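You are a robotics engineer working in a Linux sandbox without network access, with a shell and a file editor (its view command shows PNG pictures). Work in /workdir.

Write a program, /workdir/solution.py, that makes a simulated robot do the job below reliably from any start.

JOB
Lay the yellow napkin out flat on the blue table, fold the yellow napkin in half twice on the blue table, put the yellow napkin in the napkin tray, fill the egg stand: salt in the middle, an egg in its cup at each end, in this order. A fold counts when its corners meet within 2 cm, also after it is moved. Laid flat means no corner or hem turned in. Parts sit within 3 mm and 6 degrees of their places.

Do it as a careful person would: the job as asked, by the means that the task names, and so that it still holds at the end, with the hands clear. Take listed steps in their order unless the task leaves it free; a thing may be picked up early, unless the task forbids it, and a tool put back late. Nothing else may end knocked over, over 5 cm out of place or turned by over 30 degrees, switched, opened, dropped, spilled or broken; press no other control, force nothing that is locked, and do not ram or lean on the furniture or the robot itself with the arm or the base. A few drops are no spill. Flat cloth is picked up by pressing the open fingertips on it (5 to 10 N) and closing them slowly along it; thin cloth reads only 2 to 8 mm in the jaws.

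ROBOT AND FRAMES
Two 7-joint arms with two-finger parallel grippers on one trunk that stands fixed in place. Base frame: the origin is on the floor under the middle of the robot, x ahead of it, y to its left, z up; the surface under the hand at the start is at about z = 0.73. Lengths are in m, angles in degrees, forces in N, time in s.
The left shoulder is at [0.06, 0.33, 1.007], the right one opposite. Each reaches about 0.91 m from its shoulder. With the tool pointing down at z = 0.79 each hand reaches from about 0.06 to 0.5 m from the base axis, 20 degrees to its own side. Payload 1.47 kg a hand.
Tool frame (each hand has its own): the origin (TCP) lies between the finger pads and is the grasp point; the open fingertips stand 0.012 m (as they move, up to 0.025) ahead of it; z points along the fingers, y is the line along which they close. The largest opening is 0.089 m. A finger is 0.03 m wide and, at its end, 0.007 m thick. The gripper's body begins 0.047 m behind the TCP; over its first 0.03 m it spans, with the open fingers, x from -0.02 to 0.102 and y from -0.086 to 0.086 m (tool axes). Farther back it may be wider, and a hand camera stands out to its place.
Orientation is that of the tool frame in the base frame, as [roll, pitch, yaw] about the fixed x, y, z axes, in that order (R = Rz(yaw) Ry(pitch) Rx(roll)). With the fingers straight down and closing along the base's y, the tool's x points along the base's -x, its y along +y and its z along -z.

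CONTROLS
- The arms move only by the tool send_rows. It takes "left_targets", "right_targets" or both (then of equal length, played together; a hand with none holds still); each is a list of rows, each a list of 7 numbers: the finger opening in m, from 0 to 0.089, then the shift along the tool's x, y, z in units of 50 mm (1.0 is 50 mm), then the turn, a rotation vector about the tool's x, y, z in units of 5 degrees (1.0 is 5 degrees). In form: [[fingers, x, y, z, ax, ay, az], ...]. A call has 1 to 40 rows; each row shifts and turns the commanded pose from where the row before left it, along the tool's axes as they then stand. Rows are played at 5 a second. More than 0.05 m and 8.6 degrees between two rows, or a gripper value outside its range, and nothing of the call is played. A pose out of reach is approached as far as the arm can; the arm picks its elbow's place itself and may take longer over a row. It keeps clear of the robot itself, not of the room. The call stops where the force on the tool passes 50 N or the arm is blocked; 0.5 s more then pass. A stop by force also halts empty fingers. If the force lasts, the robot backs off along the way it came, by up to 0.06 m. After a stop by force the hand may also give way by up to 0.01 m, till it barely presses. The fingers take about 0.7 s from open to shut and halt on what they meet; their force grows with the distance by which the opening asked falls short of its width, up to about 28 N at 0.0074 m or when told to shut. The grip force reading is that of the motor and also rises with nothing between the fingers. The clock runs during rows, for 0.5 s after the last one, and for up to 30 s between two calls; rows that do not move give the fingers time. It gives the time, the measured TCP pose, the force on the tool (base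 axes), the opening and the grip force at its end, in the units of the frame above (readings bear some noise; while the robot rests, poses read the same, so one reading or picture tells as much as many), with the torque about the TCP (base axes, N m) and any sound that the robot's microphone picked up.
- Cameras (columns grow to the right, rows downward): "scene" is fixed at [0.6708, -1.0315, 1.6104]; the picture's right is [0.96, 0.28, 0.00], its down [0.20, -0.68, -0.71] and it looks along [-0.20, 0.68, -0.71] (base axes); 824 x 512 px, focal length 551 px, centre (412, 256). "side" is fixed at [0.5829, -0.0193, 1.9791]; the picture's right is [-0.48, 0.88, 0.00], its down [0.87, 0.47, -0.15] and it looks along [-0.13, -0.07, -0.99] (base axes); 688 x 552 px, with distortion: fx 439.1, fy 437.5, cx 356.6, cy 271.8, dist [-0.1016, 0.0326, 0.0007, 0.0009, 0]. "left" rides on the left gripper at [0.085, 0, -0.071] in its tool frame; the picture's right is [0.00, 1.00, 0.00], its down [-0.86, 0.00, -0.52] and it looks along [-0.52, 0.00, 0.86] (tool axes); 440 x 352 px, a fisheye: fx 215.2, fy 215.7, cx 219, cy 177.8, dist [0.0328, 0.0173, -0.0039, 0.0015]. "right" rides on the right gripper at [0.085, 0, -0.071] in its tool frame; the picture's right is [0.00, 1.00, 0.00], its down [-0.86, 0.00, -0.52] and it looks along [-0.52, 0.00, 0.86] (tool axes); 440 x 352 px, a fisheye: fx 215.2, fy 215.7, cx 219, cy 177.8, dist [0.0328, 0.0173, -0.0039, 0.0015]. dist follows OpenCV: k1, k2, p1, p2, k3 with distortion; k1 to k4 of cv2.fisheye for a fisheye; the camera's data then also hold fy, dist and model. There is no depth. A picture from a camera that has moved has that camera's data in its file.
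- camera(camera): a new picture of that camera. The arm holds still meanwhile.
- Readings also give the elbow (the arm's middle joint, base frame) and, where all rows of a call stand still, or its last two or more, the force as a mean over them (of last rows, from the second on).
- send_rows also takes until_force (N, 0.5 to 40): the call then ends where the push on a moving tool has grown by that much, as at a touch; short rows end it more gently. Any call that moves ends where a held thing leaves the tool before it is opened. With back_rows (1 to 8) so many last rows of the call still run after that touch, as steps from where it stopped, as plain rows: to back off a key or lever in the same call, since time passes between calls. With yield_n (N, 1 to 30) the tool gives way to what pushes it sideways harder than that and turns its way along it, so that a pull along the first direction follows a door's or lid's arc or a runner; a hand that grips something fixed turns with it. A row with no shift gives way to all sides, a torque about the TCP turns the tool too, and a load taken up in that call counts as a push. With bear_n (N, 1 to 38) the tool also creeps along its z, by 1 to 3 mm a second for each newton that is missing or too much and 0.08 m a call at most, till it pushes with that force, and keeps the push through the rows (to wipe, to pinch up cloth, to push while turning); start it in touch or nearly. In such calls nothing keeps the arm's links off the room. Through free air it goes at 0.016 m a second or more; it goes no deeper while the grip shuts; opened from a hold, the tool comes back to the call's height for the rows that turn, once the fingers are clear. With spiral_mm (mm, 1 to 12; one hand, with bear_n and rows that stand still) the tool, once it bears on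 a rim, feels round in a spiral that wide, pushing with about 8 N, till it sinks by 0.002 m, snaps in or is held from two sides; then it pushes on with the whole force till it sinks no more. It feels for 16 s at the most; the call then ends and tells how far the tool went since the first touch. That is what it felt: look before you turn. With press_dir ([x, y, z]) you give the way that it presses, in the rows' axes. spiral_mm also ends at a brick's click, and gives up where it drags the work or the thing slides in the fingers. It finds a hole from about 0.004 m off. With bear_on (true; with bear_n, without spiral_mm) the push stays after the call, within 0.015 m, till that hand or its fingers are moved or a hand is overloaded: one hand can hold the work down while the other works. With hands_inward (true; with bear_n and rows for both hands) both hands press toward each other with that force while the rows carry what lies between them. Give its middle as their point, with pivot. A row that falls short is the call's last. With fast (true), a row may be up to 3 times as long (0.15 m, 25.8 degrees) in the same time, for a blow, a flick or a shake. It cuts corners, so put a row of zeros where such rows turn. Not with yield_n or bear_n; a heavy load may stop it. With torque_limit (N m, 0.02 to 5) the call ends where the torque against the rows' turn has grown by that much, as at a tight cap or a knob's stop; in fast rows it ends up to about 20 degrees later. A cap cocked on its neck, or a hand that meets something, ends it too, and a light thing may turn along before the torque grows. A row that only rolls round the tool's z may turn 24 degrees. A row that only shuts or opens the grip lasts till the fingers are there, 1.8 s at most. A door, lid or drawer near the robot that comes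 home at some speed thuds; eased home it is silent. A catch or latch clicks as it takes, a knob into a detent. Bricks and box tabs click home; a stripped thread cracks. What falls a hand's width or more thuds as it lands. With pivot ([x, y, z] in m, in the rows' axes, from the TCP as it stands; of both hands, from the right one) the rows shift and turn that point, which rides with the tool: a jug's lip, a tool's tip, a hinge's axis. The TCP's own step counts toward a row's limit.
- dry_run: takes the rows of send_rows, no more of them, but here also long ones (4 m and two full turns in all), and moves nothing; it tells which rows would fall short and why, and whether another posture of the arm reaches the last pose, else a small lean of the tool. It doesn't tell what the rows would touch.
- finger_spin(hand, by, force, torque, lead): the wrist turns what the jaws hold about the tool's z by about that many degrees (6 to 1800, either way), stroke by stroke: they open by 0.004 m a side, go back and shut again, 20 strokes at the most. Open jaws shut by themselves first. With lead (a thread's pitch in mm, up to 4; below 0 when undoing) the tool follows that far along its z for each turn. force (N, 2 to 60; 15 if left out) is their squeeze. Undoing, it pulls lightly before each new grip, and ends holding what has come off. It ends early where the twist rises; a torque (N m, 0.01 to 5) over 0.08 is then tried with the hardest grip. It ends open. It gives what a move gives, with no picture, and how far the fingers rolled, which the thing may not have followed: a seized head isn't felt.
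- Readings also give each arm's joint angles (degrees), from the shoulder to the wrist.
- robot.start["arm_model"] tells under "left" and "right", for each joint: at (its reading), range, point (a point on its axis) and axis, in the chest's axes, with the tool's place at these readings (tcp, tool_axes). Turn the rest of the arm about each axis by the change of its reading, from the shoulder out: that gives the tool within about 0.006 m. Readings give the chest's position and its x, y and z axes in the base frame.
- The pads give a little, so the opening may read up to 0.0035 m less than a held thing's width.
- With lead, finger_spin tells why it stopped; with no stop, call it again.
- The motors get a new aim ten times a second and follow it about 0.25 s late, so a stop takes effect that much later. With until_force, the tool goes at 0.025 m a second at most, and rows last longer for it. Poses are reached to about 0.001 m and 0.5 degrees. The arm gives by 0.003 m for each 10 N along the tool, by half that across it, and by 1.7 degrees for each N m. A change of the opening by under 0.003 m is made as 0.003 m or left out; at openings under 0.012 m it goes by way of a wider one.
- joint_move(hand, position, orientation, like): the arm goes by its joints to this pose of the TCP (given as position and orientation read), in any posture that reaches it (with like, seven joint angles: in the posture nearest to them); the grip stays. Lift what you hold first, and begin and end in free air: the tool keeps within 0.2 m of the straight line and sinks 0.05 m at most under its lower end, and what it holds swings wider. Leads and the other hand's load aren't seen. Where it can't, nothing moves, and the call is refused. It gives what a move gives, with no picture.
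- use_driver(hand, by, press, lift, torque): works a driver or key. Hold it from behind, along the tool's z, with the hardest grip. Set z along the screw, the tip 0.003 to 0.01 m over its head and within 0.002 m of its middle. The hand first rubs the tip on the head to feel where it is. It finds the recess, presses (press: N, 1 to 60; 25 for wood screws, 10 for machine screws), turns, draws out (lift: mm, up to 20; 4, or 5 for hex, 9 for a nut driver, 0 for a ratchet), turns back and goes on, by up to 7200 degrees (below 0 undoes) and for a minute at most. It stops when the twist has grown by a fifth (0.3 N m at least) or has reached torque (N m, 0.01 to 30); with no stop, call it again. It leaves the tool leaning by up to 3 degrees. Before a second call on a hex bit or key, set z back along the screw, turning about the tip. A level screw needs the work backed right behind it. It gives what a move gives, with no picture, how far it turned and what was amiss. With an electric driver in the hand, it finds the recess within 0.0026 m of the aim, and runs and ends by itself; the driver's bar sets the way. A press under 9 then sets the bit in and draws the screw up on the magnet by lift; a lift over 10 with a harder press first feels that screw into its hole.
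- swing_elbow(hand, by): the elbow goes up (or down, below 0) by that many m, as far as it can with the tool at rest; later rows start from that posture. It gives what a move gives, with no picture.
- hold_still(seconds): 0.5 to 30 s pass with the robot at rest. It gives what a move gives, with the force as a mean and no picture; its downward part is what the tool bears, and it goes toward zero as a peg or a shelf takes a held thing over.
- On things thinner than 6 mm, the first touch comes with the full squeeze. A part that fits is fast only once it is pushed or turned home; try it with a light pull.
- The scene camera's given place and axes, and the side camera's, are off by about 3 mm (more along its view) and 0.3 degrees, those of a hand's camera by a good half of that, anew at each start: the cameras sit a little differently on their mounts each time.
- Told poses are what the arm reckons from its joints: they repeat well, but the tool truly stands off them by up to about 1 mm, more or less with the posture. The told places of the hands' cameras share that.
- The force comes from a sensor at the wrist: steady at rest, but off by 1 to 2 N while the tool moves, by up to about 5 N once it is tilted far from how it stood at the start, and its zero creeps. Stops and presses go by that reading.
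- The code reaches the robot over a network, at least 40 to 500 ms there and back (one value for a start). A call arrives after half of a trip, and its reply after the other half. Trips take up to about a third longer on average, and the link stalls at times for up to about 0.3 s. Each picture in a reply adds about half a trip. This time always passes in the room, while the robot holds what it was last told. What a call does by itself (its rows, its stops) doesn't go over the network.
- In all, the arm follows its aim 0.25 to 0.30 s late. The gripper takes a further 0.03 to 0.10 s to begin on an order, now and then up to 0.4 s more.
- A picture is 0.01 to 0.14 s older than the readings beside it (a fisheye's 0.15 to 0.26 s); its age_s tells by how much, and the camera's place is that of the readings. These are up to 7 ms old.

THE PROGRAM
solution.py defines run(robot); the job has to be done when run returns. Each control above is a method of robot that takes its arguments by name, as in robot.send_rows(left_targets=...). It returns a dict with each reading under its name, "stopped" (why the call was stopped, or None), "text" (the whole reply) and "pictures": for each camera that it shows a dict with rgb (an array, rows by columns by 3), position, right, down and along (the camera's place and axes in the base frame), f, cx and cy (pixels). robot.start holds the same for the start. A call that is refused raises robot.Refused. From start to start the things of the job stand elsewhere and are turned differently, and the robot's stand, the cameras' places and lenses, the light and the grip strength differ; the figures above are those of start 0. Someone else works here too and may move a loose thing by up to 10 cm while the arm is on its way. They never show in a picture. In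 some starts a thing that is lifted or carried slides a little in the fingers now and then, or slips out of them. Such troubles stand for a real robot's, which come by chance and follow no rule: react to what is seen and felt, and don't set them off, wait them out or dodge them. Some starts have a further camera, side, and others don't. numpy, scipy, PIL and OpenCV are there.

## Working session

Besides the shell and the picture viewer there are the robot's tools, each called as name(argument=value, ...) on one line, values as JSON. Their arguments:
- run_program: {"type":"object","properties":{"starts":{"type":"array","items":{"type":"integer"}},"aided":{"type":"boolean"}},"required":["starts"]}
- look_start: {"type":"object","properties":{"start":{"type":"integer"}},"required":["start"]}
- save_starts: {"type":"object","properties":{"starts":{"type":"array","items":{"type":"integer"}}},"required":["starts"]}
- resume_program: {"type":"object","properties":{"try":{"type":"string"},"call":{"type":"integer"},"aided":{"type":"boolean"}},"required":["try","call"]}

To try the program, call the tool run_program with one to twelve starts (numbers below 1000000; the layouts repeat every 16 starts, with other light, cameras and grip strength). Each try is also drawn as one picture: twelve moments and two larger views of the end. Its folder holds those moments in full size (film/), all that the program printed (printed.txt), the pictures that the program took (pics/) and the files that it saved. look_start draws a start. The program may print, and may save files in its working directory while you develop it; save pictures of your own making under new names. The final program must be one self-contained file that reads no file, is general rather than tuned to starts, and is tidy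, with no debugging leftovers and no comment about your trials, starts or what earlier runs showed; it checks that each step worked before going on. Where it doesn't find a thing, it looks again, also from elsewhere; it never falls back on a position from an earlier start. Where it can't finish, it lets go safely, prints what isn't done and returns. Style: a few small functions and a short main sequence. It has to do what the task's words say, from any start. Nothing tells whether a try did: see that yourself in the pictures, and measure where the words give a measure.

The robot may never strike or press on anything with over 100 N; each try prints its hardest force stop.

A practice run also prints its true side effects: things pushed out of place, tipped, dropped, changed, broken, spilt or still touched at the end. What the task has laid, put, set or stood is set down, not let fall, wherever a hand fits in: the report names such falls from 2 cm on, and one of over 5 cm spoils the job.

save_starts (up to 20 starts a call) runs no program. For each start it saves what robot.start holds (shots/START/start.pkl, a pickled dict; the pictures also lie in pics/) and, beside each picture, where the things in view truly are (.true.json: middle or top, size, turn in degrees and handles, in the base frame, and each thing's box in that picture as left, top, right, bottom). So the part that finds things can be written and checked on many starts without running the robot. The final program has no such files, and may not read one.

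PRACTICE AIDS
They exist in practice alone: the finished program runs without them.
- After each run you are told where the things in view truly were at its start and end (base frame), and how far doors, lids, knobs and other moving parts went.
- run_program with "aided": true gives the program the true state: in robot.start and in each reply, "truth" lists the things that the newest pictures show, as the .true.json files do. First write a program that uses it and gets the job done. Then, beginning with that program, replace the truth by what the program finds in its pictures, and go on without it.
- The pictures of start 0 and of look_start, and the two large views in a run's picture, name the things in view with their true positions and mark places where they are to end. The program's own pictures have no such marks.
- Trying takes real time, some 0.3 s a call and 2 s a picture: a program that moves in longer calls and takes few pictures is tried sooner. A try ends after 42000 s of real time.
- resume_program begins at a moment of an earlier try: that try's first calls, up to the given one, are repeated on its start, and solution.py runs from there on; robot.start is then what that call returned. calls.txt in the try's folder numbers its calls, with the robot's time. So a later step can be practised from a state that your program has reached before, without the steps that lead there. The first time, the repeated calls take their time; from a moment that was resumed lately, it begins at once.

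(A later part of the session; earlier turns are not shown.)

View /workdir/v/m.jpg

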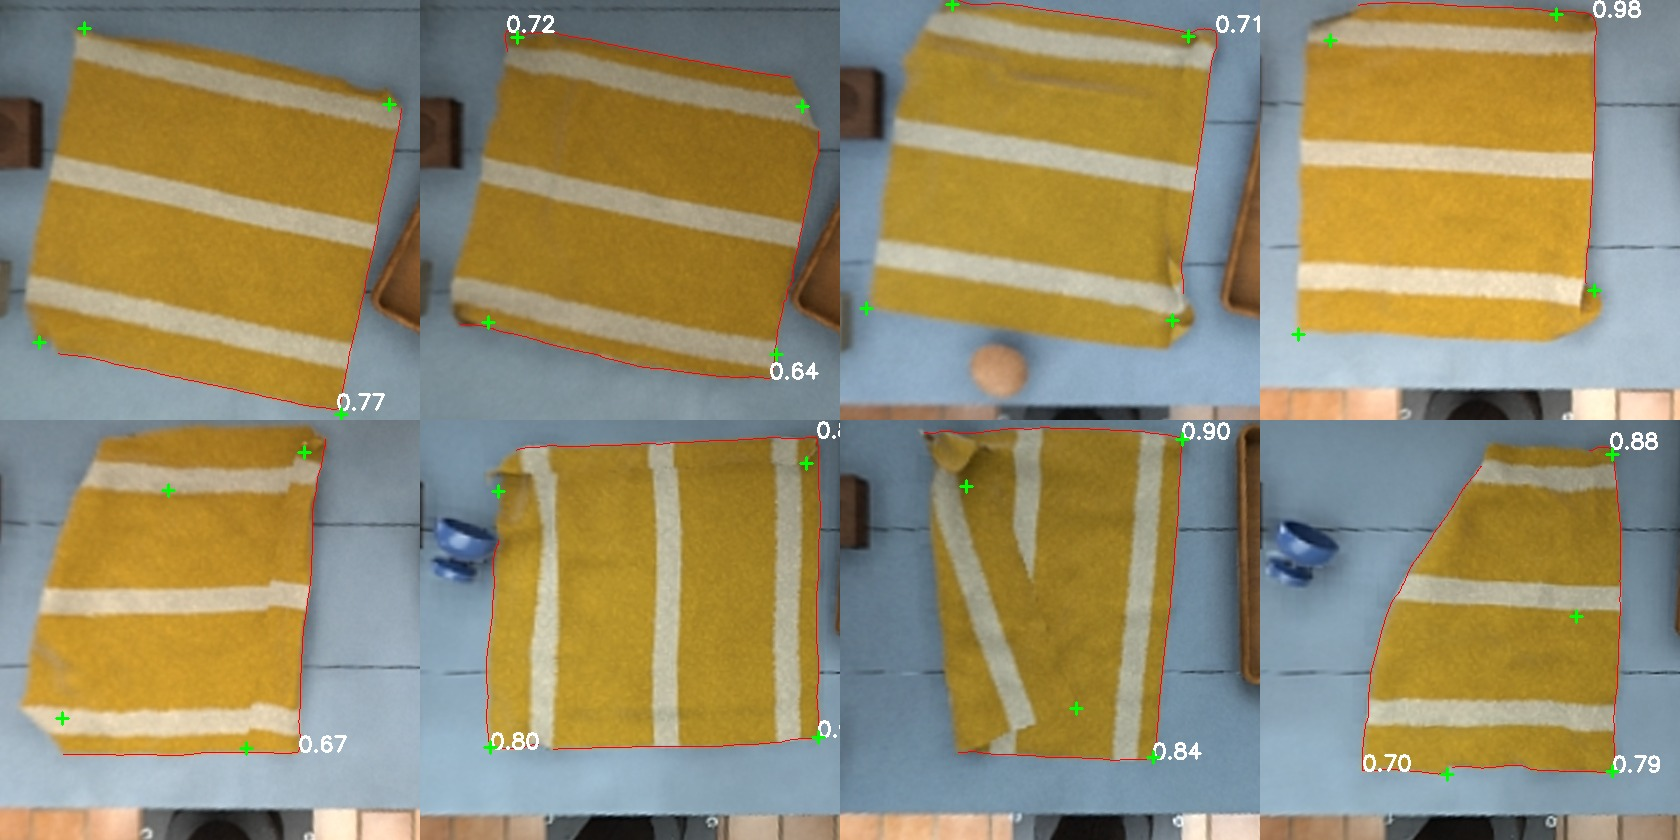

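```bash
cd /workdir && ls -la . src dev runs && cat build.sh && wc -l src/*.py
```

```text
.:
total 124
drwxr-xr-x 11 agent agent  4096 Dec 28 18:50 .
drwxr-xr-x 22 root  root   4096 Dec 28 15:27 ..
drwxr-xr-x  6 agent agent  4096 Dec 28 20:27 bak
-rw-r--r--  1 agent agent    76 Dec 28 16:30 build.sh
drwxr-xr-x  2 agent agent  4096 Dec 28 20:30 dev
drwxr-xr-x  2 agent agent  4096 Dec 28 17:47 exp
-rw-r--r--  1 agent agent   688 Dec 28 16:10 mont.py
drwxr-xr-x  2 agent agent  4096 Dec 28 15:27 pics
-rw-r--r--  1 agent agent  1516 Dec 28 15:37 plot_layouts.py
drwxr-xr-x 55 agent agent  4096 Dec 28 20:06 runs
drwxr-xr-x 18 agent agent  4096 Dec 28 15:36 shots
-rw-r--r--  1 agent agent 61040 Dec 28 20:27 solution.py
drwxr-xr-x  2 agent agent  4096 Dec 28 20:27 src
drwxr-xr-x  3 agent agent  4096 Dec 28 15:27 start0
drwxr-xr-x  2 agent agent  4096 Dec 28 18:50 v

dev:
total 76
drwxr-xr-x  2 agent agent 4096 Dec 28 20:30 .
drwxr-xr-x 11 agent agent 4096 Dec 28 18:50 ..
-rw-r--r--  1 agent agent 1549 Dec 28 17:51 fake.py
-rw-r--r--  1 agent agent 1013 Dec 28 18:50 naps.py
-rw-r--r--  1 agent agent 1272 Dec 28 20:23 render.py
-rw-r--r--  1 agent agent  858 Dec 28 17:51 synth.py
-rw-r--r--  1 agent agent 1258 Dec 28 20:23 t_above.py
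-rw-r--r--  1 agent agent 1389 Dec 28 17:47 t_c2.py
-rw-r--r--  1 agent agent 1542 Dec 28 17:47 t_corner.py
-rw-r--r--  1 agent agent  669 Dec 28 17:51 t_fake.py
-rw-r--r--  1 agent agent 4088 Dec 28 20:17 t_fit.py
-rw-r--r--  1 agent agent 1506 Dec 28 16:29 t_nap.py
-rw-r--r--  1 agent agent 1797 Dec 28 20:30 t_room.py
-rw-r--r--  1 agent agent 3418 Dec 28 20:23 t_stand.py
-rw-r--r--  1 agent agent 1930 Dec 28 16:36 t_things.py
-rw-r--r--  1 agent agent  976 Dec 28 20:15 t_top.py
-rw-r--r--  1 agent agent 1999 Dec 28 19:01 util.py
-rw-r--r--  1 agent agent  891 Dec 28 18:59 z_napkin.py
-rw-r--r--  1 agent agent  309 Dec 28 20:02 z_stand.py

runs:
total 220
drwxr-xr-x 55 agent agent 4096 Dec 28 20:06 .
drwxr-xr-x 11 agent agent 4096 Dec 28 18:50 ..
drwxr-xr-x  4 agent agent 4096 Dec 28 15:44 002_start0
drwxr-xr-x  4 agent agent 4096 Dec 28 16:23 003_start0
drwxr-xr-x  4 agent agent 4096 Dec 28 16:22 003_start2
drwxr-xr-x  4 agent agent 4096 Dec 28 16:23 003_start3
drwxr-xr-x  4 agent agent 4096 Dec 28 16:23 003_start5
drwxr-xr-x  4 agent agent 4096 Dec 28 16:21 003_start8
drwxr-xr-x  4 agent agent 4096 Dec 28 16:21 003_start9
drwxr-xr-x  4 agent agent 4096 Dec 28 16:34 004_start0
drwxr-xr-x  4 agent agent 4096 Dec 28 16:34 004_start1
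drwxr-xr-x  4 agent agent 4096 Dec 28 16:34 004_start10
drwxr-xr-x  4 agent agent 4096 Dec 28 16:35 004_start12
drwxr-xr-x  4 agent agent 4096 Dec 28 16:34 004_start14
drwxr-xr-x  4 agent agent 4096 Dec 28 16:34 004_start15
drwxr-xr-x  4 agent agent 4096 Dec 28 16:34 004_start2
drwxr-xr-x  4 agent agent 4096 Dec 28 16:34 004_start4
drwxr-xr-x  4 agent agent 4096 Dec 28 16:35 004_start6
drwxr-xr-x  4 agent agent 4096 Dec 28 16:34 004_start7
drwxr-xr-x  4 agent agent 4096 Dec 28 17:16 005_start0
drwxr-xr-x  4 agent agent 4096 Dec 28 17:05 005_start1
drwxr-xr-x  4 agent agent 4096 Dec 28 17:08 005_start10
drwxr-xr-x  4 agent agent 4096 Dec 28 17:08 005_start12
drwxr-xr-x  4 agent agent 4096 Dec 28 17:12 005_start3
drwxr-xr-x  4 agent agent 4096 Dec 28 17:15 005_start4
drwxr-xr-x  4 agent agent 4096 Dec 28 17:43 006_start0
drwxr-xr-x  4 agent agent 4096 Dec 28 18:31 007_start0
drwxr-xr-x  4 agent agent 4096 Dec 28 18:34 007_start1
drwxr-xr-x  4 agent agent 4096 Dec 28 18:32 007_start10
drwxr-xr-x  4 agent agent 4096 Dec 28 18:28 007_start12
drwxr-xr-x  4 agent agent 4096 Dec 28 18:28 007_start2
drwxr-xr-x  4 agent agent 4096 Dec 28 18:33 007_start3
drwxr-xr-x  4 agent agent 4096 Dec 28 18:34 007_start4
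drwxr-xr-x  4 agent agent 4096 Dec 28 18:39 007_start5
drwxr-xr-x  4 agent agent 4096 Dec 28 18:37 007_start6
drwxr-xr-x  4 agent agent 4096 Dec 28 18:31 007_start7
drwxr-xr-x  4 agent agent 4096 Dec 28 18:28 007_start8
drwxr-xr-x  4 agent agent 4096 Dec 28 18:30 007_start9
drwxr-xr-x  4 agent agent 4096 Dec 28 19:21 008_start0
drwxr-xr-x  4 agent agent 4096 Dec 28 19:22 008_start1
drwxr-xr-x  4 agent agent 4096 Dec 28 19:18 008_start12
drwxr-xr-x  4 agent agent 4096 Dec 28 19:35 008_start13
drwxr-xr-x  4 agent agent 4096 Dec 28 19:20 008_start17
drwxr-xr-x  4 agent agent 4096 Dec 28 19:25 008_start2
drwxr-xr-x  4 agent agent 4096 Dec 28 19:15 008_start21
drwxr-xr-x  4 agent agent 4096 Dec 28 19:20 008_start3
drwxr-xr-x  4 agent agent 4096 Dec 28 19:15 008_start4
drwxr-xr-x  4 agent agent 4096 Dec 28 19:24 008_start5
drwxr-xr-x  4 agent agent 4096 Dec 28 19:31 008_start6
drwxr-xr-x  4 agent agent 4096 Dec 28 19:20 008_start9
drwxr-xr-x  4 agent agent 4096 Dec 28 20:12 009_start1
drwxr-xr-x  4 agent agent 4096 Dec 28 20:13 009_start16
drwxr-xr-x  4 agent agent 4096 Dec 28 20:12 009_start23
drwxr-xr-x  4 agent agent 4096 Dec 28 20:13 009_start5
drwxr-xr-x  4 agent agent 4096 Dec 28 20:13 009_start6

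src:
total 88
drwxr-xr-x  2 agent agent  4096 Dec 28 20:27 .
drwxr-xr-x 11 agent agent  4096 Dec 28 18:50 ..
-rw-r--r--  1 agent agent  1037 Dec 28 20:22 a_head.py
-rw-r--r--  1 agent agent  5726 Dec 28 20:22 b_arms.py
-rw-r--r--  1 agent agent  4758 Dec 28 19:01 c_vision.py
-rw-r--r--  1 agent agent 11504 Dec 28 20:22 d_things.py
-rw-r--r--  1 agent agent 16262 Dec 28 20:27 e_place.py
-rw-r--r--  1 agent agent  5388 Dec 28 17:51 f_napkin.py
-rw-r--r--  1 agent agent 11857 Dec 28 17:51 g_cloth.py
-rw-r--r--  1 agent agent  4168 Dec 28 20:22 y_debug.py
-rw-r--r--  1 agent agent   340 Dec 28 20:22 z_main.py
cd /workdir; cat src/[a-z]_*.py > solution.py; python3 -c "import solution"
   45 src/a_head.py
  121 src/b_arms.py
   97 src/c_vision.py
  215 src/d_things.py
  332 src/e_place.py
  107 src/f_napkin.py
  230 src/g_cloth.py
   83 src/y_debug.py
   14 src/z_main.py
 1244 total
```

```bash
cd /workdir && cat src/a_head.py src/b_arms.py
```

```text
"""Lays out, folds and stows the napkin, then fills the egg stand."""
import itertools

import cv2
import numpy as np
from scipy import ndimage, optimize
from scipy.spatial.transform import Rotation

HANDS = ('left', 'right')
SIDE = {'left': 1, 'right': -1}
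TABLE = 0.73
OPEN = 0.089
TIPS = 0.026            # from the TCP to the tips of nearly shut fingers
CLOTH = 0.33            # the napkin's side
UP = np.array([0.0, 0.0, 1.0])


class Failed(Exception):
    """A step that cannot be finished."""


def unit(v):
    return np.asarray(v, float) / max(np.linalg.norm(v), 1e-9)


def heading(degrees):
    return np.array([np.cos(np.radians(degrees)), np.sin(np.radians(degrees))])


def bearing(v):
    return np.degrees(np.arctan2(v[1], v[0]))


def at(xy, z):
    return np.array([xy[0], xy[1], z])


def best(choices):
    """The (merit, choice) pair with the most merit."""
    return max(choices, key=lambda pair: pair[0])


def turn(axis, degrees):
    return Rotation.from_rotvec(unit(axis) * np.radians(degrees)).as_matrix()


# ---------------------------------------------------------------- arms

def down(yaw):
    """Fingers down; at yaw 0 they close along y and the camera is on the robot's side."""
    return turn(UP, yaw) @ np.diag([-1.0, 1.0, -1.0])


def wrist_yaw(hand, yaw):
    """The yaw with the same closing line that this wrist takes with ease."""
    return SIDE[hand] * ((SIDE[hand] * yaw - 125) % 180 + 125)


def from_shoulder(hand, p):
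    return np.asarray(p) - [0.06, 0.33 * SIDE[hand], 1.007]


def in_reach(hand, p, axes):
    v = from_shoulder(hand, p) - 0.247 * axes[:, 2]
    along = v @ axes[:, 2]
    return np.hypot(along, np.linalg.norm(np.cross(v, axes[:, 2]), axis=-1) - 0.076) < 0.622


def reaching(hand, p, yaw):
    """Fingers down, leaning outward no more than the reach demands."""
    v = from_shoulder(hand, p)
    for lean in range(0, 80, 2):
        axes = turn([v[1], -v[0], 0], lean) @ down(yaw)
        if in_reach(hand, p, axes):
            break
    return axes


def pack(hand, p, axes, opening):
    """A pose as numbers to interpolate: position, lean (a rotation vector), the wrist's yaw, opening."""
    axis = np.cross(-UP, axes[:, 2])
    lean = unit(axis) * np.arctan2(np.linalg.norm(axis), -axes[2, 2])
    yaw = bearing(-(Rotation.from_rotvec(-lean).as_matrix() @ axes)[:, 0])
    return np.r_[p, lean, np.radians(SIDE[hand] * ((SIDE[hand] * yaw + 20) % 360 - 20)), opening]


def unpack(v):
    return v[:3], Rotation.from_rotvec(v[3:6]).as_matrix() @ down(np.degrees(v[6])), v[7]


def hand_points(p, axes, opening):
    """Points on the fingers, body and camera of a hand in this pose."""
    fingers = [(x, side * (opening / 2 + out), z) for x in (-0.015, 0, 0.015) for side in (-1, 1)
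               for out, z in ((0.008, TIPS - 0.002), (0.015, 0), (0.03, -0.025), (0.042, -0.047))]
    body = [(x, y, -0.085) for x in (-0.035, 0, 0.035) for y in np.linspace(-0.06, 0.06, 5)]
    camera = [(x, y, z) for x, z in ((0.07, -0.06), (0.102, -0.047), (0.11, -0.085)) for y in (-0.025, 0, 0.025)]
    return p + np.array(fingers + body + camera) @ axes.T


class Arms:
    """Moves the hands along straight lines in the base frame and keeps the last readings."""

    def __init__(self, robot):
        self.robot = robot
        self.state = dict(robot.start)
        self.grip = {h: min(OPEN, self.state[h + '_width']) for h in HANDS}
        self.lens_offset = {h: np.zeros(3) for h in HANDS}
        self.hue = {}

    def position(self, hand):
        return np.array(self.state[hand + '_position'], float)

    def axes(self, hand):
        return Rotation.from_euler('xyz', self.state[hand + '_orientation'], degrees=True).as_matrix()

    def width(self, hand):
        return self.state[hand + '_width']

    def picture(self, hand):
        self.state.update(self.robot.camera(camera=hand))
        pic = self.state['pictures'][hand]
        return dict(pic, position=pic['position'] + self.axes(hand) @ self.lens_offset[hand],
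                    hue=self.hue.setdefault(hand, table_hue(pic)))

    def rows(self, legs, step, swing):
        now = {h: (self.position(h), self.axes(h), self.grip[h]) for h in HANDS if any(h in leg for leg in legs)}
        rows = {h: [] for h in now}
        for leg in legs:
            goal = {h: tuple(old if new is None else new for old, new in
                             itertools.zip_longest(now[h], leg.get(h, ()))) for h in now}
            ends = {h: (pack(h, *now[h]), pack(h, *goal[h])) for h in now}
            count = max([leg.get('rows', 1)] + [int(np.ceil(max(
                np.linalg.norm((b - a)[:3]) / leg.get('step', step),
                np.degrees(np.hypot(np.linalg.norm((b - a)[3:6]) * 1.3, (b - a)[6] * 1.05)) / swing))) for a, b in ends.values()])
            for h, (a, b) in ends.items():
                for p, axes, opening in map(unpack, np.linspace(a, b, count + 1)[1:]):
                    last_p, last_axes, _ = now[h]
                    twist = Rotation.from_matrix(last_axes.T @ axes).as_rotvec(degrees=True)
                    rows[h].append(np.r_[np.clip(opening, 0, OPEN), last_axes.T @ (p - last_p) / 0.05, twist / 5].tolist())
                    now[h] = (p, axes, opening)
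        return rows, {h: pose[0] for h, pose in now.items()}

    def move(self, *legs, step=0.048, **options):
        """Each leg maps hands to (position, axes, opening); None keeps a value. Returns what cut the move short."""
        rows, goals = self.rows(legs, step, 22 if options.get('fast') else 8)
        for i in range(0, len(next(iter(rows.values()))), 40):
            part = {h: r[i:i + 40] for h, r in rows.items()}
            self.state.update(self.robot.send_rows(**{h + '_targets': r for h, r in part.items()}, **options))
            if self.state['stopped']:
                log('STOP', self.state['stopped'])
                return self.state['stopped']
            self.grip.update({h: r[-1][0] for h, r in part.items()})
        if any(np.linalg.norm(self.position(h) - goal) > 0.015 for h, goal in goals.items()):
            log('SHORT', {h: np.round(self.position(h) - goal, 3).tolist() for h, goal in goals.items()}, repr([l for l in self.state['text'].split('\n') if 'short' in l]))
            return 'out of reach'

    def travel(self, *legs):
        """A quick move through free air that comes to rest after each leg."""
        return self.move(*(part for leg in legs for part in (leg, {})), {}, step=0.09, fast=True)

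    def can(self, *legs):
        rows, _ = self.rows(legs, 0.09, 22)
        text = self.robot.dry_run(**{h + '_targets': r[:40] for h, r in rows.items()})['text']
        if 'fall short' in text:
            log('CANNOT', text)
        return 'fall short' not in text
```

```bash
cd /workdir && cat src/c_vision.py
```

```text
# ---------------------------------------------------------------- pictures

def project(pic, points):
    """Pixel (column, row) of base-frame points in a hand camera's fisheye picture."""
    v = np.asarray(points, float) - pic['position']
    x, y, z = v @ pic['right'], v @ pic['down'], v @ pic['along']
    r = np.maximum(np.hypot(x, y), 1e-9)
    angle = np.arctan2(r, z)
    scale = angle * np.polyval([*pic['dist'][::-1], 1], angle ** 2) / r
    return np.stack([pic['cx'] + pic['f'] * scale * x, pic['cy'] + pic['fy'] * scale * y], -1) - 0.5


def log_colours(pic):
    r, g, b = np.log(cv2.GaussianBlur(pic['rgb'].astype(np.float32), (0, 0), 0.6) + 4).transpose(2, 0, 1)
    return np.dstack([r - g, g - b, g])


def table_hue(pic):
    """Redness and yellowness of the table, the bluest wide surface in a picture from well above it."""
    upper = log_colours(pic)[:210, 60:380].reshape(-1, 3)
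    upper = upper[upper[:, 2] > np.log(55), :2]
    return np.median(upper[upper.sum(1) < np.percentile(upper.sum(1), 10) + 0.15], 0)


def tints(pic):
    """Per pixel, against the table's blue: redness, yellowness and brightness (log ratios)."""
    colours = log_colours(pic)
    upper = colours[:210, 60:380].reshape(-1, 3)
    off = np.abs(upper[:, :2] - pic['hue']).sum(1) + (upper[:, 2] < np.log(55))
    return colours - np.r_[pic['hue'], np.median(upper[off <= max(0.08, np.percentile(off, 3)), 2])].astype(np.float32)


class Overhead:
    """A picture laid onto a level plane: rows run along x, columns along y."""

    def __init__(self, pic, centre, half, z=TABLE, cell=0.001):
        self.cell, self.origin, self.z, self.lens = cell, np.asarray(centre[:2]) - half, z, pic['position']
        count = np.round(2 * np.broadcast_to(half, 2) / cell).astype(int)
        self.xy = self.origin + cell * np.moveaxis(np.indices(count), 0, -1)
        self.uv = project(pic, np.dstack([self.xy, np.full(count, z)])).astype(np.float32)
        self.red, self.yellow, self.light = cv2.remap(tints(pic), self.uv, None, cv2.INTER_LINEAR,
                                                      borderValue=(0, 0, -9)).transpose(2, 0, 1)

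    def sample(self, image, xy):
        return ndimage.map_coordinates(image, np.moveaxis((xy - self.origin) / self.cell, -1, 0), order=1)

    def silhouette(self, points):
        """The polygon, counterclockwise, that a convex body covers in this view."""
        rays = points - self.lens
        flat = (self.lens + rays * (self.z - self.lens[2]) / rays[:, 2:])[:, :2]
        return flat[cv2.convexHull(flat.astype(np.float32), returnPoints=False)[:, 0]]

    def covered(self, polygon, margin=0.0):
        mask = np.zeros(self.red.shape, np.uint8)
        cv2.fillPoly(mask, [np.round((polygon - self.origin) / self.cell).astype(np.int32)[:, ::-1]], 1)
        return morph(mask, cv2.MORPH_DILATE, round(margin / self.cell))


def disc(radius):
    return cv2.getStructuringElement(cv2.MORPH_ELLIPSE, (2 * radius + 1,) * 2)


def morph(mask, operation, radius):
    return cv2.morphologyEx(mask.astype(np.uint8), operation, disc(radius)) > 0


def napkin_mask(view):
    yellow = morph((view.yellow > 0.42) & (view.yellow > 1.6 * view.red) & (view.light > -1.2), cv2.MORPH_OPEN, 2)
    wood = morph((view.red > 0.33) & (view.yellow < 1.35 * view.red), cv2.MORPH_OPEN, 4)
    pale = (view.red + view.yellow > 0.25) & (view.light > -0.7) & ~morph(wood, cv2.MORPH_DILATE, 3)
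    rim = view.red + view.yellow > 0.45 * cv2.dilate(view.red + view.yellow, disc(3))
    mask = morph(yellow | (pale & rim & morph(yellow, cv2.MORPH_DILATE, 16)), cv2.MORPH_CLOSE, 2)
    labels, count = ndimage.label(morph(mask, cv2.MORPH_OPEN, 1))
    if count == 0:
        return mask
    return ndimage.binary_fill_holes(labels == 1 + np.argmax(ndimage.sum(yellow, labels, range(1, count + 1))))


def trace(view, mask):
    """The mask's outline in the base frame, counterclockwise, a point every millimetre."""
    ring = max(cv2.findContours(mask.astype(np.uint8), cv2.RETR_EXTERNAL, cv2.CHAIN_APPROX_NONE)[0], key=len)
    ring = ndimage.gaussian_filter1d(view.origin + view.cell * ring[:, 0, ::-1], 1.2, axis=0, mode='wrap')
    ring = ring if cv2.contourArea(ring.astype(np.float32), True) > 0 else ring[::-1]
    return resample(ring)


def resample(polygon, count=None):
    """Evenly spaced points round a polygon: so many, or one every millimetre."""
    closed = np.r_[polygon, polygon[:1]]
    way = np.r_[0, np.cumsum(np.linalg.norm(np.diff(closed, axis=0), axis=1))]
    stops = np.linspace(0, way[-1], count or max(3, round(way[-1] / 0.001)), endpoint=False)
    return np.stack([np.interp(stops, way, closed[:, k]) for k in (0, 1)], 1)


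def cross(a, b):
    return a[..., 0] * b[..., 1] - a[..., 1] * b[..., 0]
```

```bash
cd /workdir && cat src/d_things.py
```

```text
# ---------------------------------------------------------------- finding the rigid things

BLOCKS = {'tray': (0.245, 0.245, 0.028), 'stand': (0.192, 0.068, 0.02), 'holder': (0.128, 0.056, 0.02)}
PROFILES = {                                              # (radius, height) from the foot up
    'cup': [(0.018, 0), (0.018, 0.008), (0.009, 0.014), (0.009, 0.019), (0.019, 0.026), (0.0235, 0.035), (0.025, 0.047)],
    'salt': [(0.014, 0), (0.0155, 0.002), (0.0155, 0.048), (0.011, 0.052), (0.011, 0.061)],
    'egg': [(0.021 * np.sin(t) * (1 + 0.1 * np.cos(t)), 0.028 * (1 - np.cos(t))) for t in np.linspace(0, np.pi, 21)]}
RADIUS = {'cup': 0.025, 'egg': 0.021, 'salt': 0.0155}
WIDEST = {'cup': 0.047, 'egg': 0.028, 'salt': 0.049}      # height of the outline that is seen from above
WAIST = {'cup': 0.045, 'egg': 0.025, 'salt': 0.038}       # where the pads take a thing
LYING_TILT = {'cup': 80, 'egg': 92, 'salt': 90}
SEATS = {('holder', 'egg'): TABLE + 0.004, ('stand', 'salt'): TABLE + 0.0105,
         ('stand', 'cup'): TABLE + 0.0105, ('stand', 'egg'): TABLE + 0.035}
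CIRCLE = np.array([heading(a) for a in range(0, 360, 4)])


def box(centre, size, yaw):
    a, b = heading(yaw) * size[0] / 2, heading(yaw + 90) * size[1] / 2
    return np.asarray(centre[:2]) + np.array([a + b, b - a, -a - b, a - b])


BODIES = {**{kind: np.array([at(r * way, z) for r, z in rings for way in CIRCLE[::3]]) for kind, rings in PROFILES.items()},
          **{kind: np.array([at(p, z) for p in box((0, 0), size, 0) for z in (0, size[2])]) for kind, size in BLOCKS.items()}}


def height(kind):
    return BODIES[kind][:, 2].max()


class Thing:
    """A thing's kind and the place of its waist. A lying thing's yaw is the way in which its top lies."""

    def __init__(self, kind, xy, yaw=0.0, foot=TABLE, lying=False):
        self.kind, self.xy, self.yaw, self.foot, self.lying = kind, np.array(xy, float), yaw, foot, lying

    def axes(self):
        return turn(UP, self.yaw) @ turn((0, 1, 0), LYING_TILT[self.kind] if self.lying else 0)

    def waist(self):
        return at(self.xy, self.foot + (RADIUS[self.kind] if self.lying else WAIST.get(self.kind, 0)))

    def body(self):
        return (BODIES[self.kind] - UP * WAIST.get(self.kind, 0)) @ self.axes().T + self.waist()

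    def top(self):
        return self.foot + (2 * RADIUS[self.kind] if self.lying else height(self.kind))

    def gap(self, points):
        """Distance of points on the table from this thing."""
        if self.kind in BLOCKS:
            return gap(box(self.xy, BLOCKS[self.kind], self.yaw), points)
        if self.lying:
            middle = self.xy + heading(self.yaw) * (height(self.kind) / 2 - WAIST[self.kind])
            return gap(box(middle, (height(self.kind), 2 * RADIUS[self.kind]), self.yaw), points)
        return np.linalg.norm(points - self.xy, axis=-1) - RADIUS[self.kind]


def gap(polygon, points):
    """Distance of points from a convex counterclockwise polygon; below 0 inside it."""
    edges = np.roll(polygon, -1, 0) - polygon
    offsets = np.asarray(points)[..., None, :] - polygon
    share = np.clip((offsets * edges).sum(-1) / (edges ** 2).sum(-1), 0, 1)
    distance = np.linalg.norm(offsets - share[..., None] * edges, axis=-1).min(-1)
    return np.where((cross(edges, offsets) > 0).all(-1), -distance, distance)


def ramp(value, low, high):
    return np.clip((value - low) / (high - low), 0, 1)


def likeness(view, kind):
    """How much each place in the view has this kind's colour, from 0 to 1."""
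    red, yellow, light = view.red, view.yellow, view.light
    brown = ramp(red, 0.1, 0.35) * ramp(yellow - 1.35 * red, 0.25, 0.05)
    pale = ramp(light, -0.55, -0.25) * ramp(red, 0.38, 0.28) * ramp(yellow, 0.45, 0.33)

    def with_gloss(blue):
        shine = cv2.morphologyEx(light, cv2.MORPH_TOPHAT, disc(5))
        return np.maximum(blue, ramp(shine, 0.15, 0.35) * ramp(red, 0.3, 0.2) * cv2.dilate(blue, disc(7)))
    return {'tray': lambda: brown * ramp(light, -1.6, -1.1) * ramp(yellow - red, -0.15, 0),
            'stand': lambda: brown * ramp(light, -0.1, -0.45),
            'egg': lambda: ramp(red, 0.2, 0.36) * ramp(yellow - red, 0.22, 0.1) * ramp(light, -0.65, -0.35),
            'holder': lambda: ramp(yellow, 0.04, 0.17) * ramp(light, -1.1, -0.8) * ramp(yellow - red, 0.25, 0.15),
            'salt': lambda: pale * ramp(red + yellow, 0.05, 0.2),
            'cup': lambda: with_gloss(ramp(-yellow, 0.03, 0.2) * ramp(light, -2.2, -1.7) * ramp(light, 0.1, -0.2))}[kind]()


def spot(view, colour, kind, allowed):
    """How well a patch of this colour has the kind's size and shape at best, and the thing at that place in the view."""
    shrink = lambda image: cv2.resize(image.astype(np.float32), None, fx=0.25, fy=0.25, interpolation=cv2.INTER_AREA)
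    xy, colour, allowed = shrink(view.xy), shrink(colour), shrink(allowed) > 0.5
    half = int(max(BLOCKS.get(kind, [0.05])) * 0.71 / (4 * view.cell)) + 4
    offsets = 4 * view.cell * (np.moveaxis(np.indices((2 * half + 1,) * 2), 0, -1) - half)
    choices = []
    for yaw in range(0, {'tray': 90, 'stand': 180, 'holder': 180}.get(kind, 1), 5):
        distance = Thing(kind, (0, 0), yaw).gap(offsets)
        inside, around = distance < 0, (distance > 0.006) & (distance < 0.016)
        score = allowed * cv2.filter2D(colour, -1, inside / inside.sum() - 0.6 * around / around.sum(), borderType=cv2.BORDER_CONSTANT)
        choices.append((score.max(), Thing(kind, xy.reshape(-1, 2)[score.argmax()], yaw)))
    return best(choices)


def climb(merit, start, steps):
    """The highest merit near these values, and the values that give it."""
    count = len(start)
    result = optimize.minimize(lambda v: -merit(start + v * steps), np.zeros(count), method='Nelder-Mead', options=dict(
        initial_simplex=np.r_[np.zeros((1, count)), np.eye(count)] - 0.25, xatol=0.03, fatol=1e-3))
    return -result.fun, start + result.x * steps


def normals(ring):
    along = np.roll(ring, -1, 0) - np.roll(ring, 1, 0)
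    return along[:, ::-1] * [1, -1] / np.linalg.norm(along, axis=1, keepdims=True)


def refine(view, colour, thing):
    """The thing shifted and turned till its silhouette lies on the colour's border, with the contrast there."""
    def placed(pose):
        return Thing(thing.kind, pose[:2], pose[2], thing.foot, thing.lying)

    def contrast(pose):
        ring = resample(view.silhouette(placed(pose).body()), 120)
        steps = normals(ring) * depth * np.array([0.3, 0.65, 1])[:, None, None]
        return np.mean(view.sample(colour, ring - steps) - view.sample(colour, ring + steps))
    pose = np.r_[thing.xy, thing.yaw]
    for depth in (0.009, 0.003):
        merit, pose = climb(contrast, pose, depth * np.array([0.5, 0.5, 400]))
    return merit, placed(pose)


def settle(view, colour, rough, others):
    """Turns a place in the view into one on the table, or in a hole of the holder or the stand."""
    def standing_on(foot):
        shift = (view.lens[:2] - rough.xy) * (foot + 0.6 * height(rough.kind) - view.z) / (view.lens[2] - view.z)
        return Thing(rough.kind, rough.xy + shift, rough.yaw, foot)
    seats = [(hole, SEATS[block.kind, rough.kind]) for block in others if (block.kind, rough.kind) in SEATS for hole in holes(block)]
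    foot = next((foot for hole, foot in seats if np.linalg.norm(standing_on(foot).xy - hole) < 0.018), TABLE)
    return refine(view, colour, standing_on(foot))[1]


def holes(block):
    return [block.xy + offset * heading(block.yaw % 180) for offset in {'holder': (-0.037, 0.037), 'stand': (0, -0.064, 0.064)}[block.kind]]


def find(view, kinds, allowed, known=()):
    """Finds these kinds one after the other, each in what the earlier ones leave unexplained."""
    found = list(known)
    napkin = morph(napkin_mask(view), cv2.MORPH_DILATE, 3)
    for kind in kinds:
        colour = likeness(view, kind) * ~napkin
        rest = colour.copy()
        for other in found:
            if (other.kind, kind) not in SEATS and not ({kind, other.kind} == {'egg', 'cup'} and other.foot > TABLE):
                rest[view.covered(view.silhouette(other.body()), 0.003)] = 0
        match, thing = spot(view, rest, kind, allowed)
        if match > (0.2 if kind == 'stand' else 0.3):
            found.append(settle(view, rest if kind == 'salt' else colour, thing, found))
    return found[len(known):]


def colour_planes(view):
    return np.stack([2 * view.red, 2 * view.yellow, view.light])


def fit_outline(view, ring, pose):
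    """Lays a closed outline onto the view's edges; gives how much of it lies on them, and its x, y and yaw."""
    ring, outward = ring @ [1, 1j], normals(ring) @ [1, 1j]
    grid = np.mgrid[-1:1:13j, -1:1:13j, -1:1:7j].reshape(3, -1).T
    for blur, reach, swing in ((0.002, 0.014, 45), (0.001, 0.004, 12), (0.0007, 0.0015, 4)):
        size = blur / view.cell
        slopes = sum(way * size * ndimage.gaussian_filter(colour_planes(view), (0, size, size), order) for way, order in ((1, (0, 1, 0)), (1j, (0, 0, 1))))
        slopes *= ~morph(view.light < -3.5, cv2.MORPH_DILATE, round(3 * size) + 3)
        poses = pose + grid * (reach, reach, swing)
        spin = np.exp(1j * np.radians(poses[:, 2:]))
        cells = np.round(((poses[:, :2] - view.origin) @ [[1], [1j]] + spin * ring) / view.cell)
        across = (slopes[:, cells.real.astype(int), cells.imag.astype(int)] / (spin * outward)).real
        merit = np.tanh(np.linalg.norm(across, axis=0) / 0.14).mean(1)
        pose = poses[merit.argmax()]
    return merit.max(), pose


def fit_circle(pic, xy, z, radius):
    """How clearly a level circle shows near this place, and its centre."""
    view = Overhead(pic, xy, 0.06, z, 0.0005)
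    merit, pose = fit_outline(view, radius * CIRCLE, np.r_[xy, 0])
    rings = (radius + np.arange(-0.004, 0.003, 0.0005))[:, None, None] * CIRCLE
    sharpness = lambda centre: sum((np.diff(view.sample(plane, centre + rings).mean(1)) ** 2).sum() for plane in colour_planes(view))
    return merit, climb(sharpness, pose[:2], 0.0015)[1]


def fit_from_above(pic, rough, floor):
    """The thing fitted closely, standing where it was seen or lying on this floor, with the merit of the fit."""
    kind, lowered = rough.kind, height(rough.kind) / 2 - WAIST[rough.kind]
    merit, centre = fit_circle(pic, rough.xy, rough.foot + WIDEST[kind], RADIUS[kind])
    choices = [(merit + 0.06, Thing(kind, centre, foot=rough.foot))]
    view = Overhead(pic, rough.xy, 0.06, floor + RADIUS[kind] + 0.002, 0.0005)
    side = np.array(PROFILES[kind])[:, ::-1] - (height(kind) / 2, 0)
    for yaw in range(0, 360, 90):
        merit, pose = fit_outline(view, resample(np.r_[side * (1, -1), side[::-1]], 90), np.r_[rough.xy, yaw])
        choices.append((merit, Thing(kind, pose[:2] - lowered * heading(pose[2]), pose[2], floor, lying=True)))
    return best(choices)


def table_edges(pic):
    """The x of the table's front edge and the y of its left edge."""
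    view = Overhead(pic, (0.5, 0.1), np.array([0.35, 0.5]), cell=0.002)
    blue = morph((np.abs(view.red + view.yellow) < 0.16) & (view.light > -0.8), cv2.MORPH_OPEN, 7)
    labels, count = ndimage.label(blue)
    if count == 0:
        raise Failed('the blue table is not in view')
    table = labels == np.bincount(labels[blue]).argmax()
    front = np.percentile(table.argmax(0)[table.any(0)], 40)
    left = np.percentile((table.shape[1] - 1 - table[:, ::-1].argmax(1))[table.any(1)], 80)
    return view.origin + view.cell * np.array([front, left])
```

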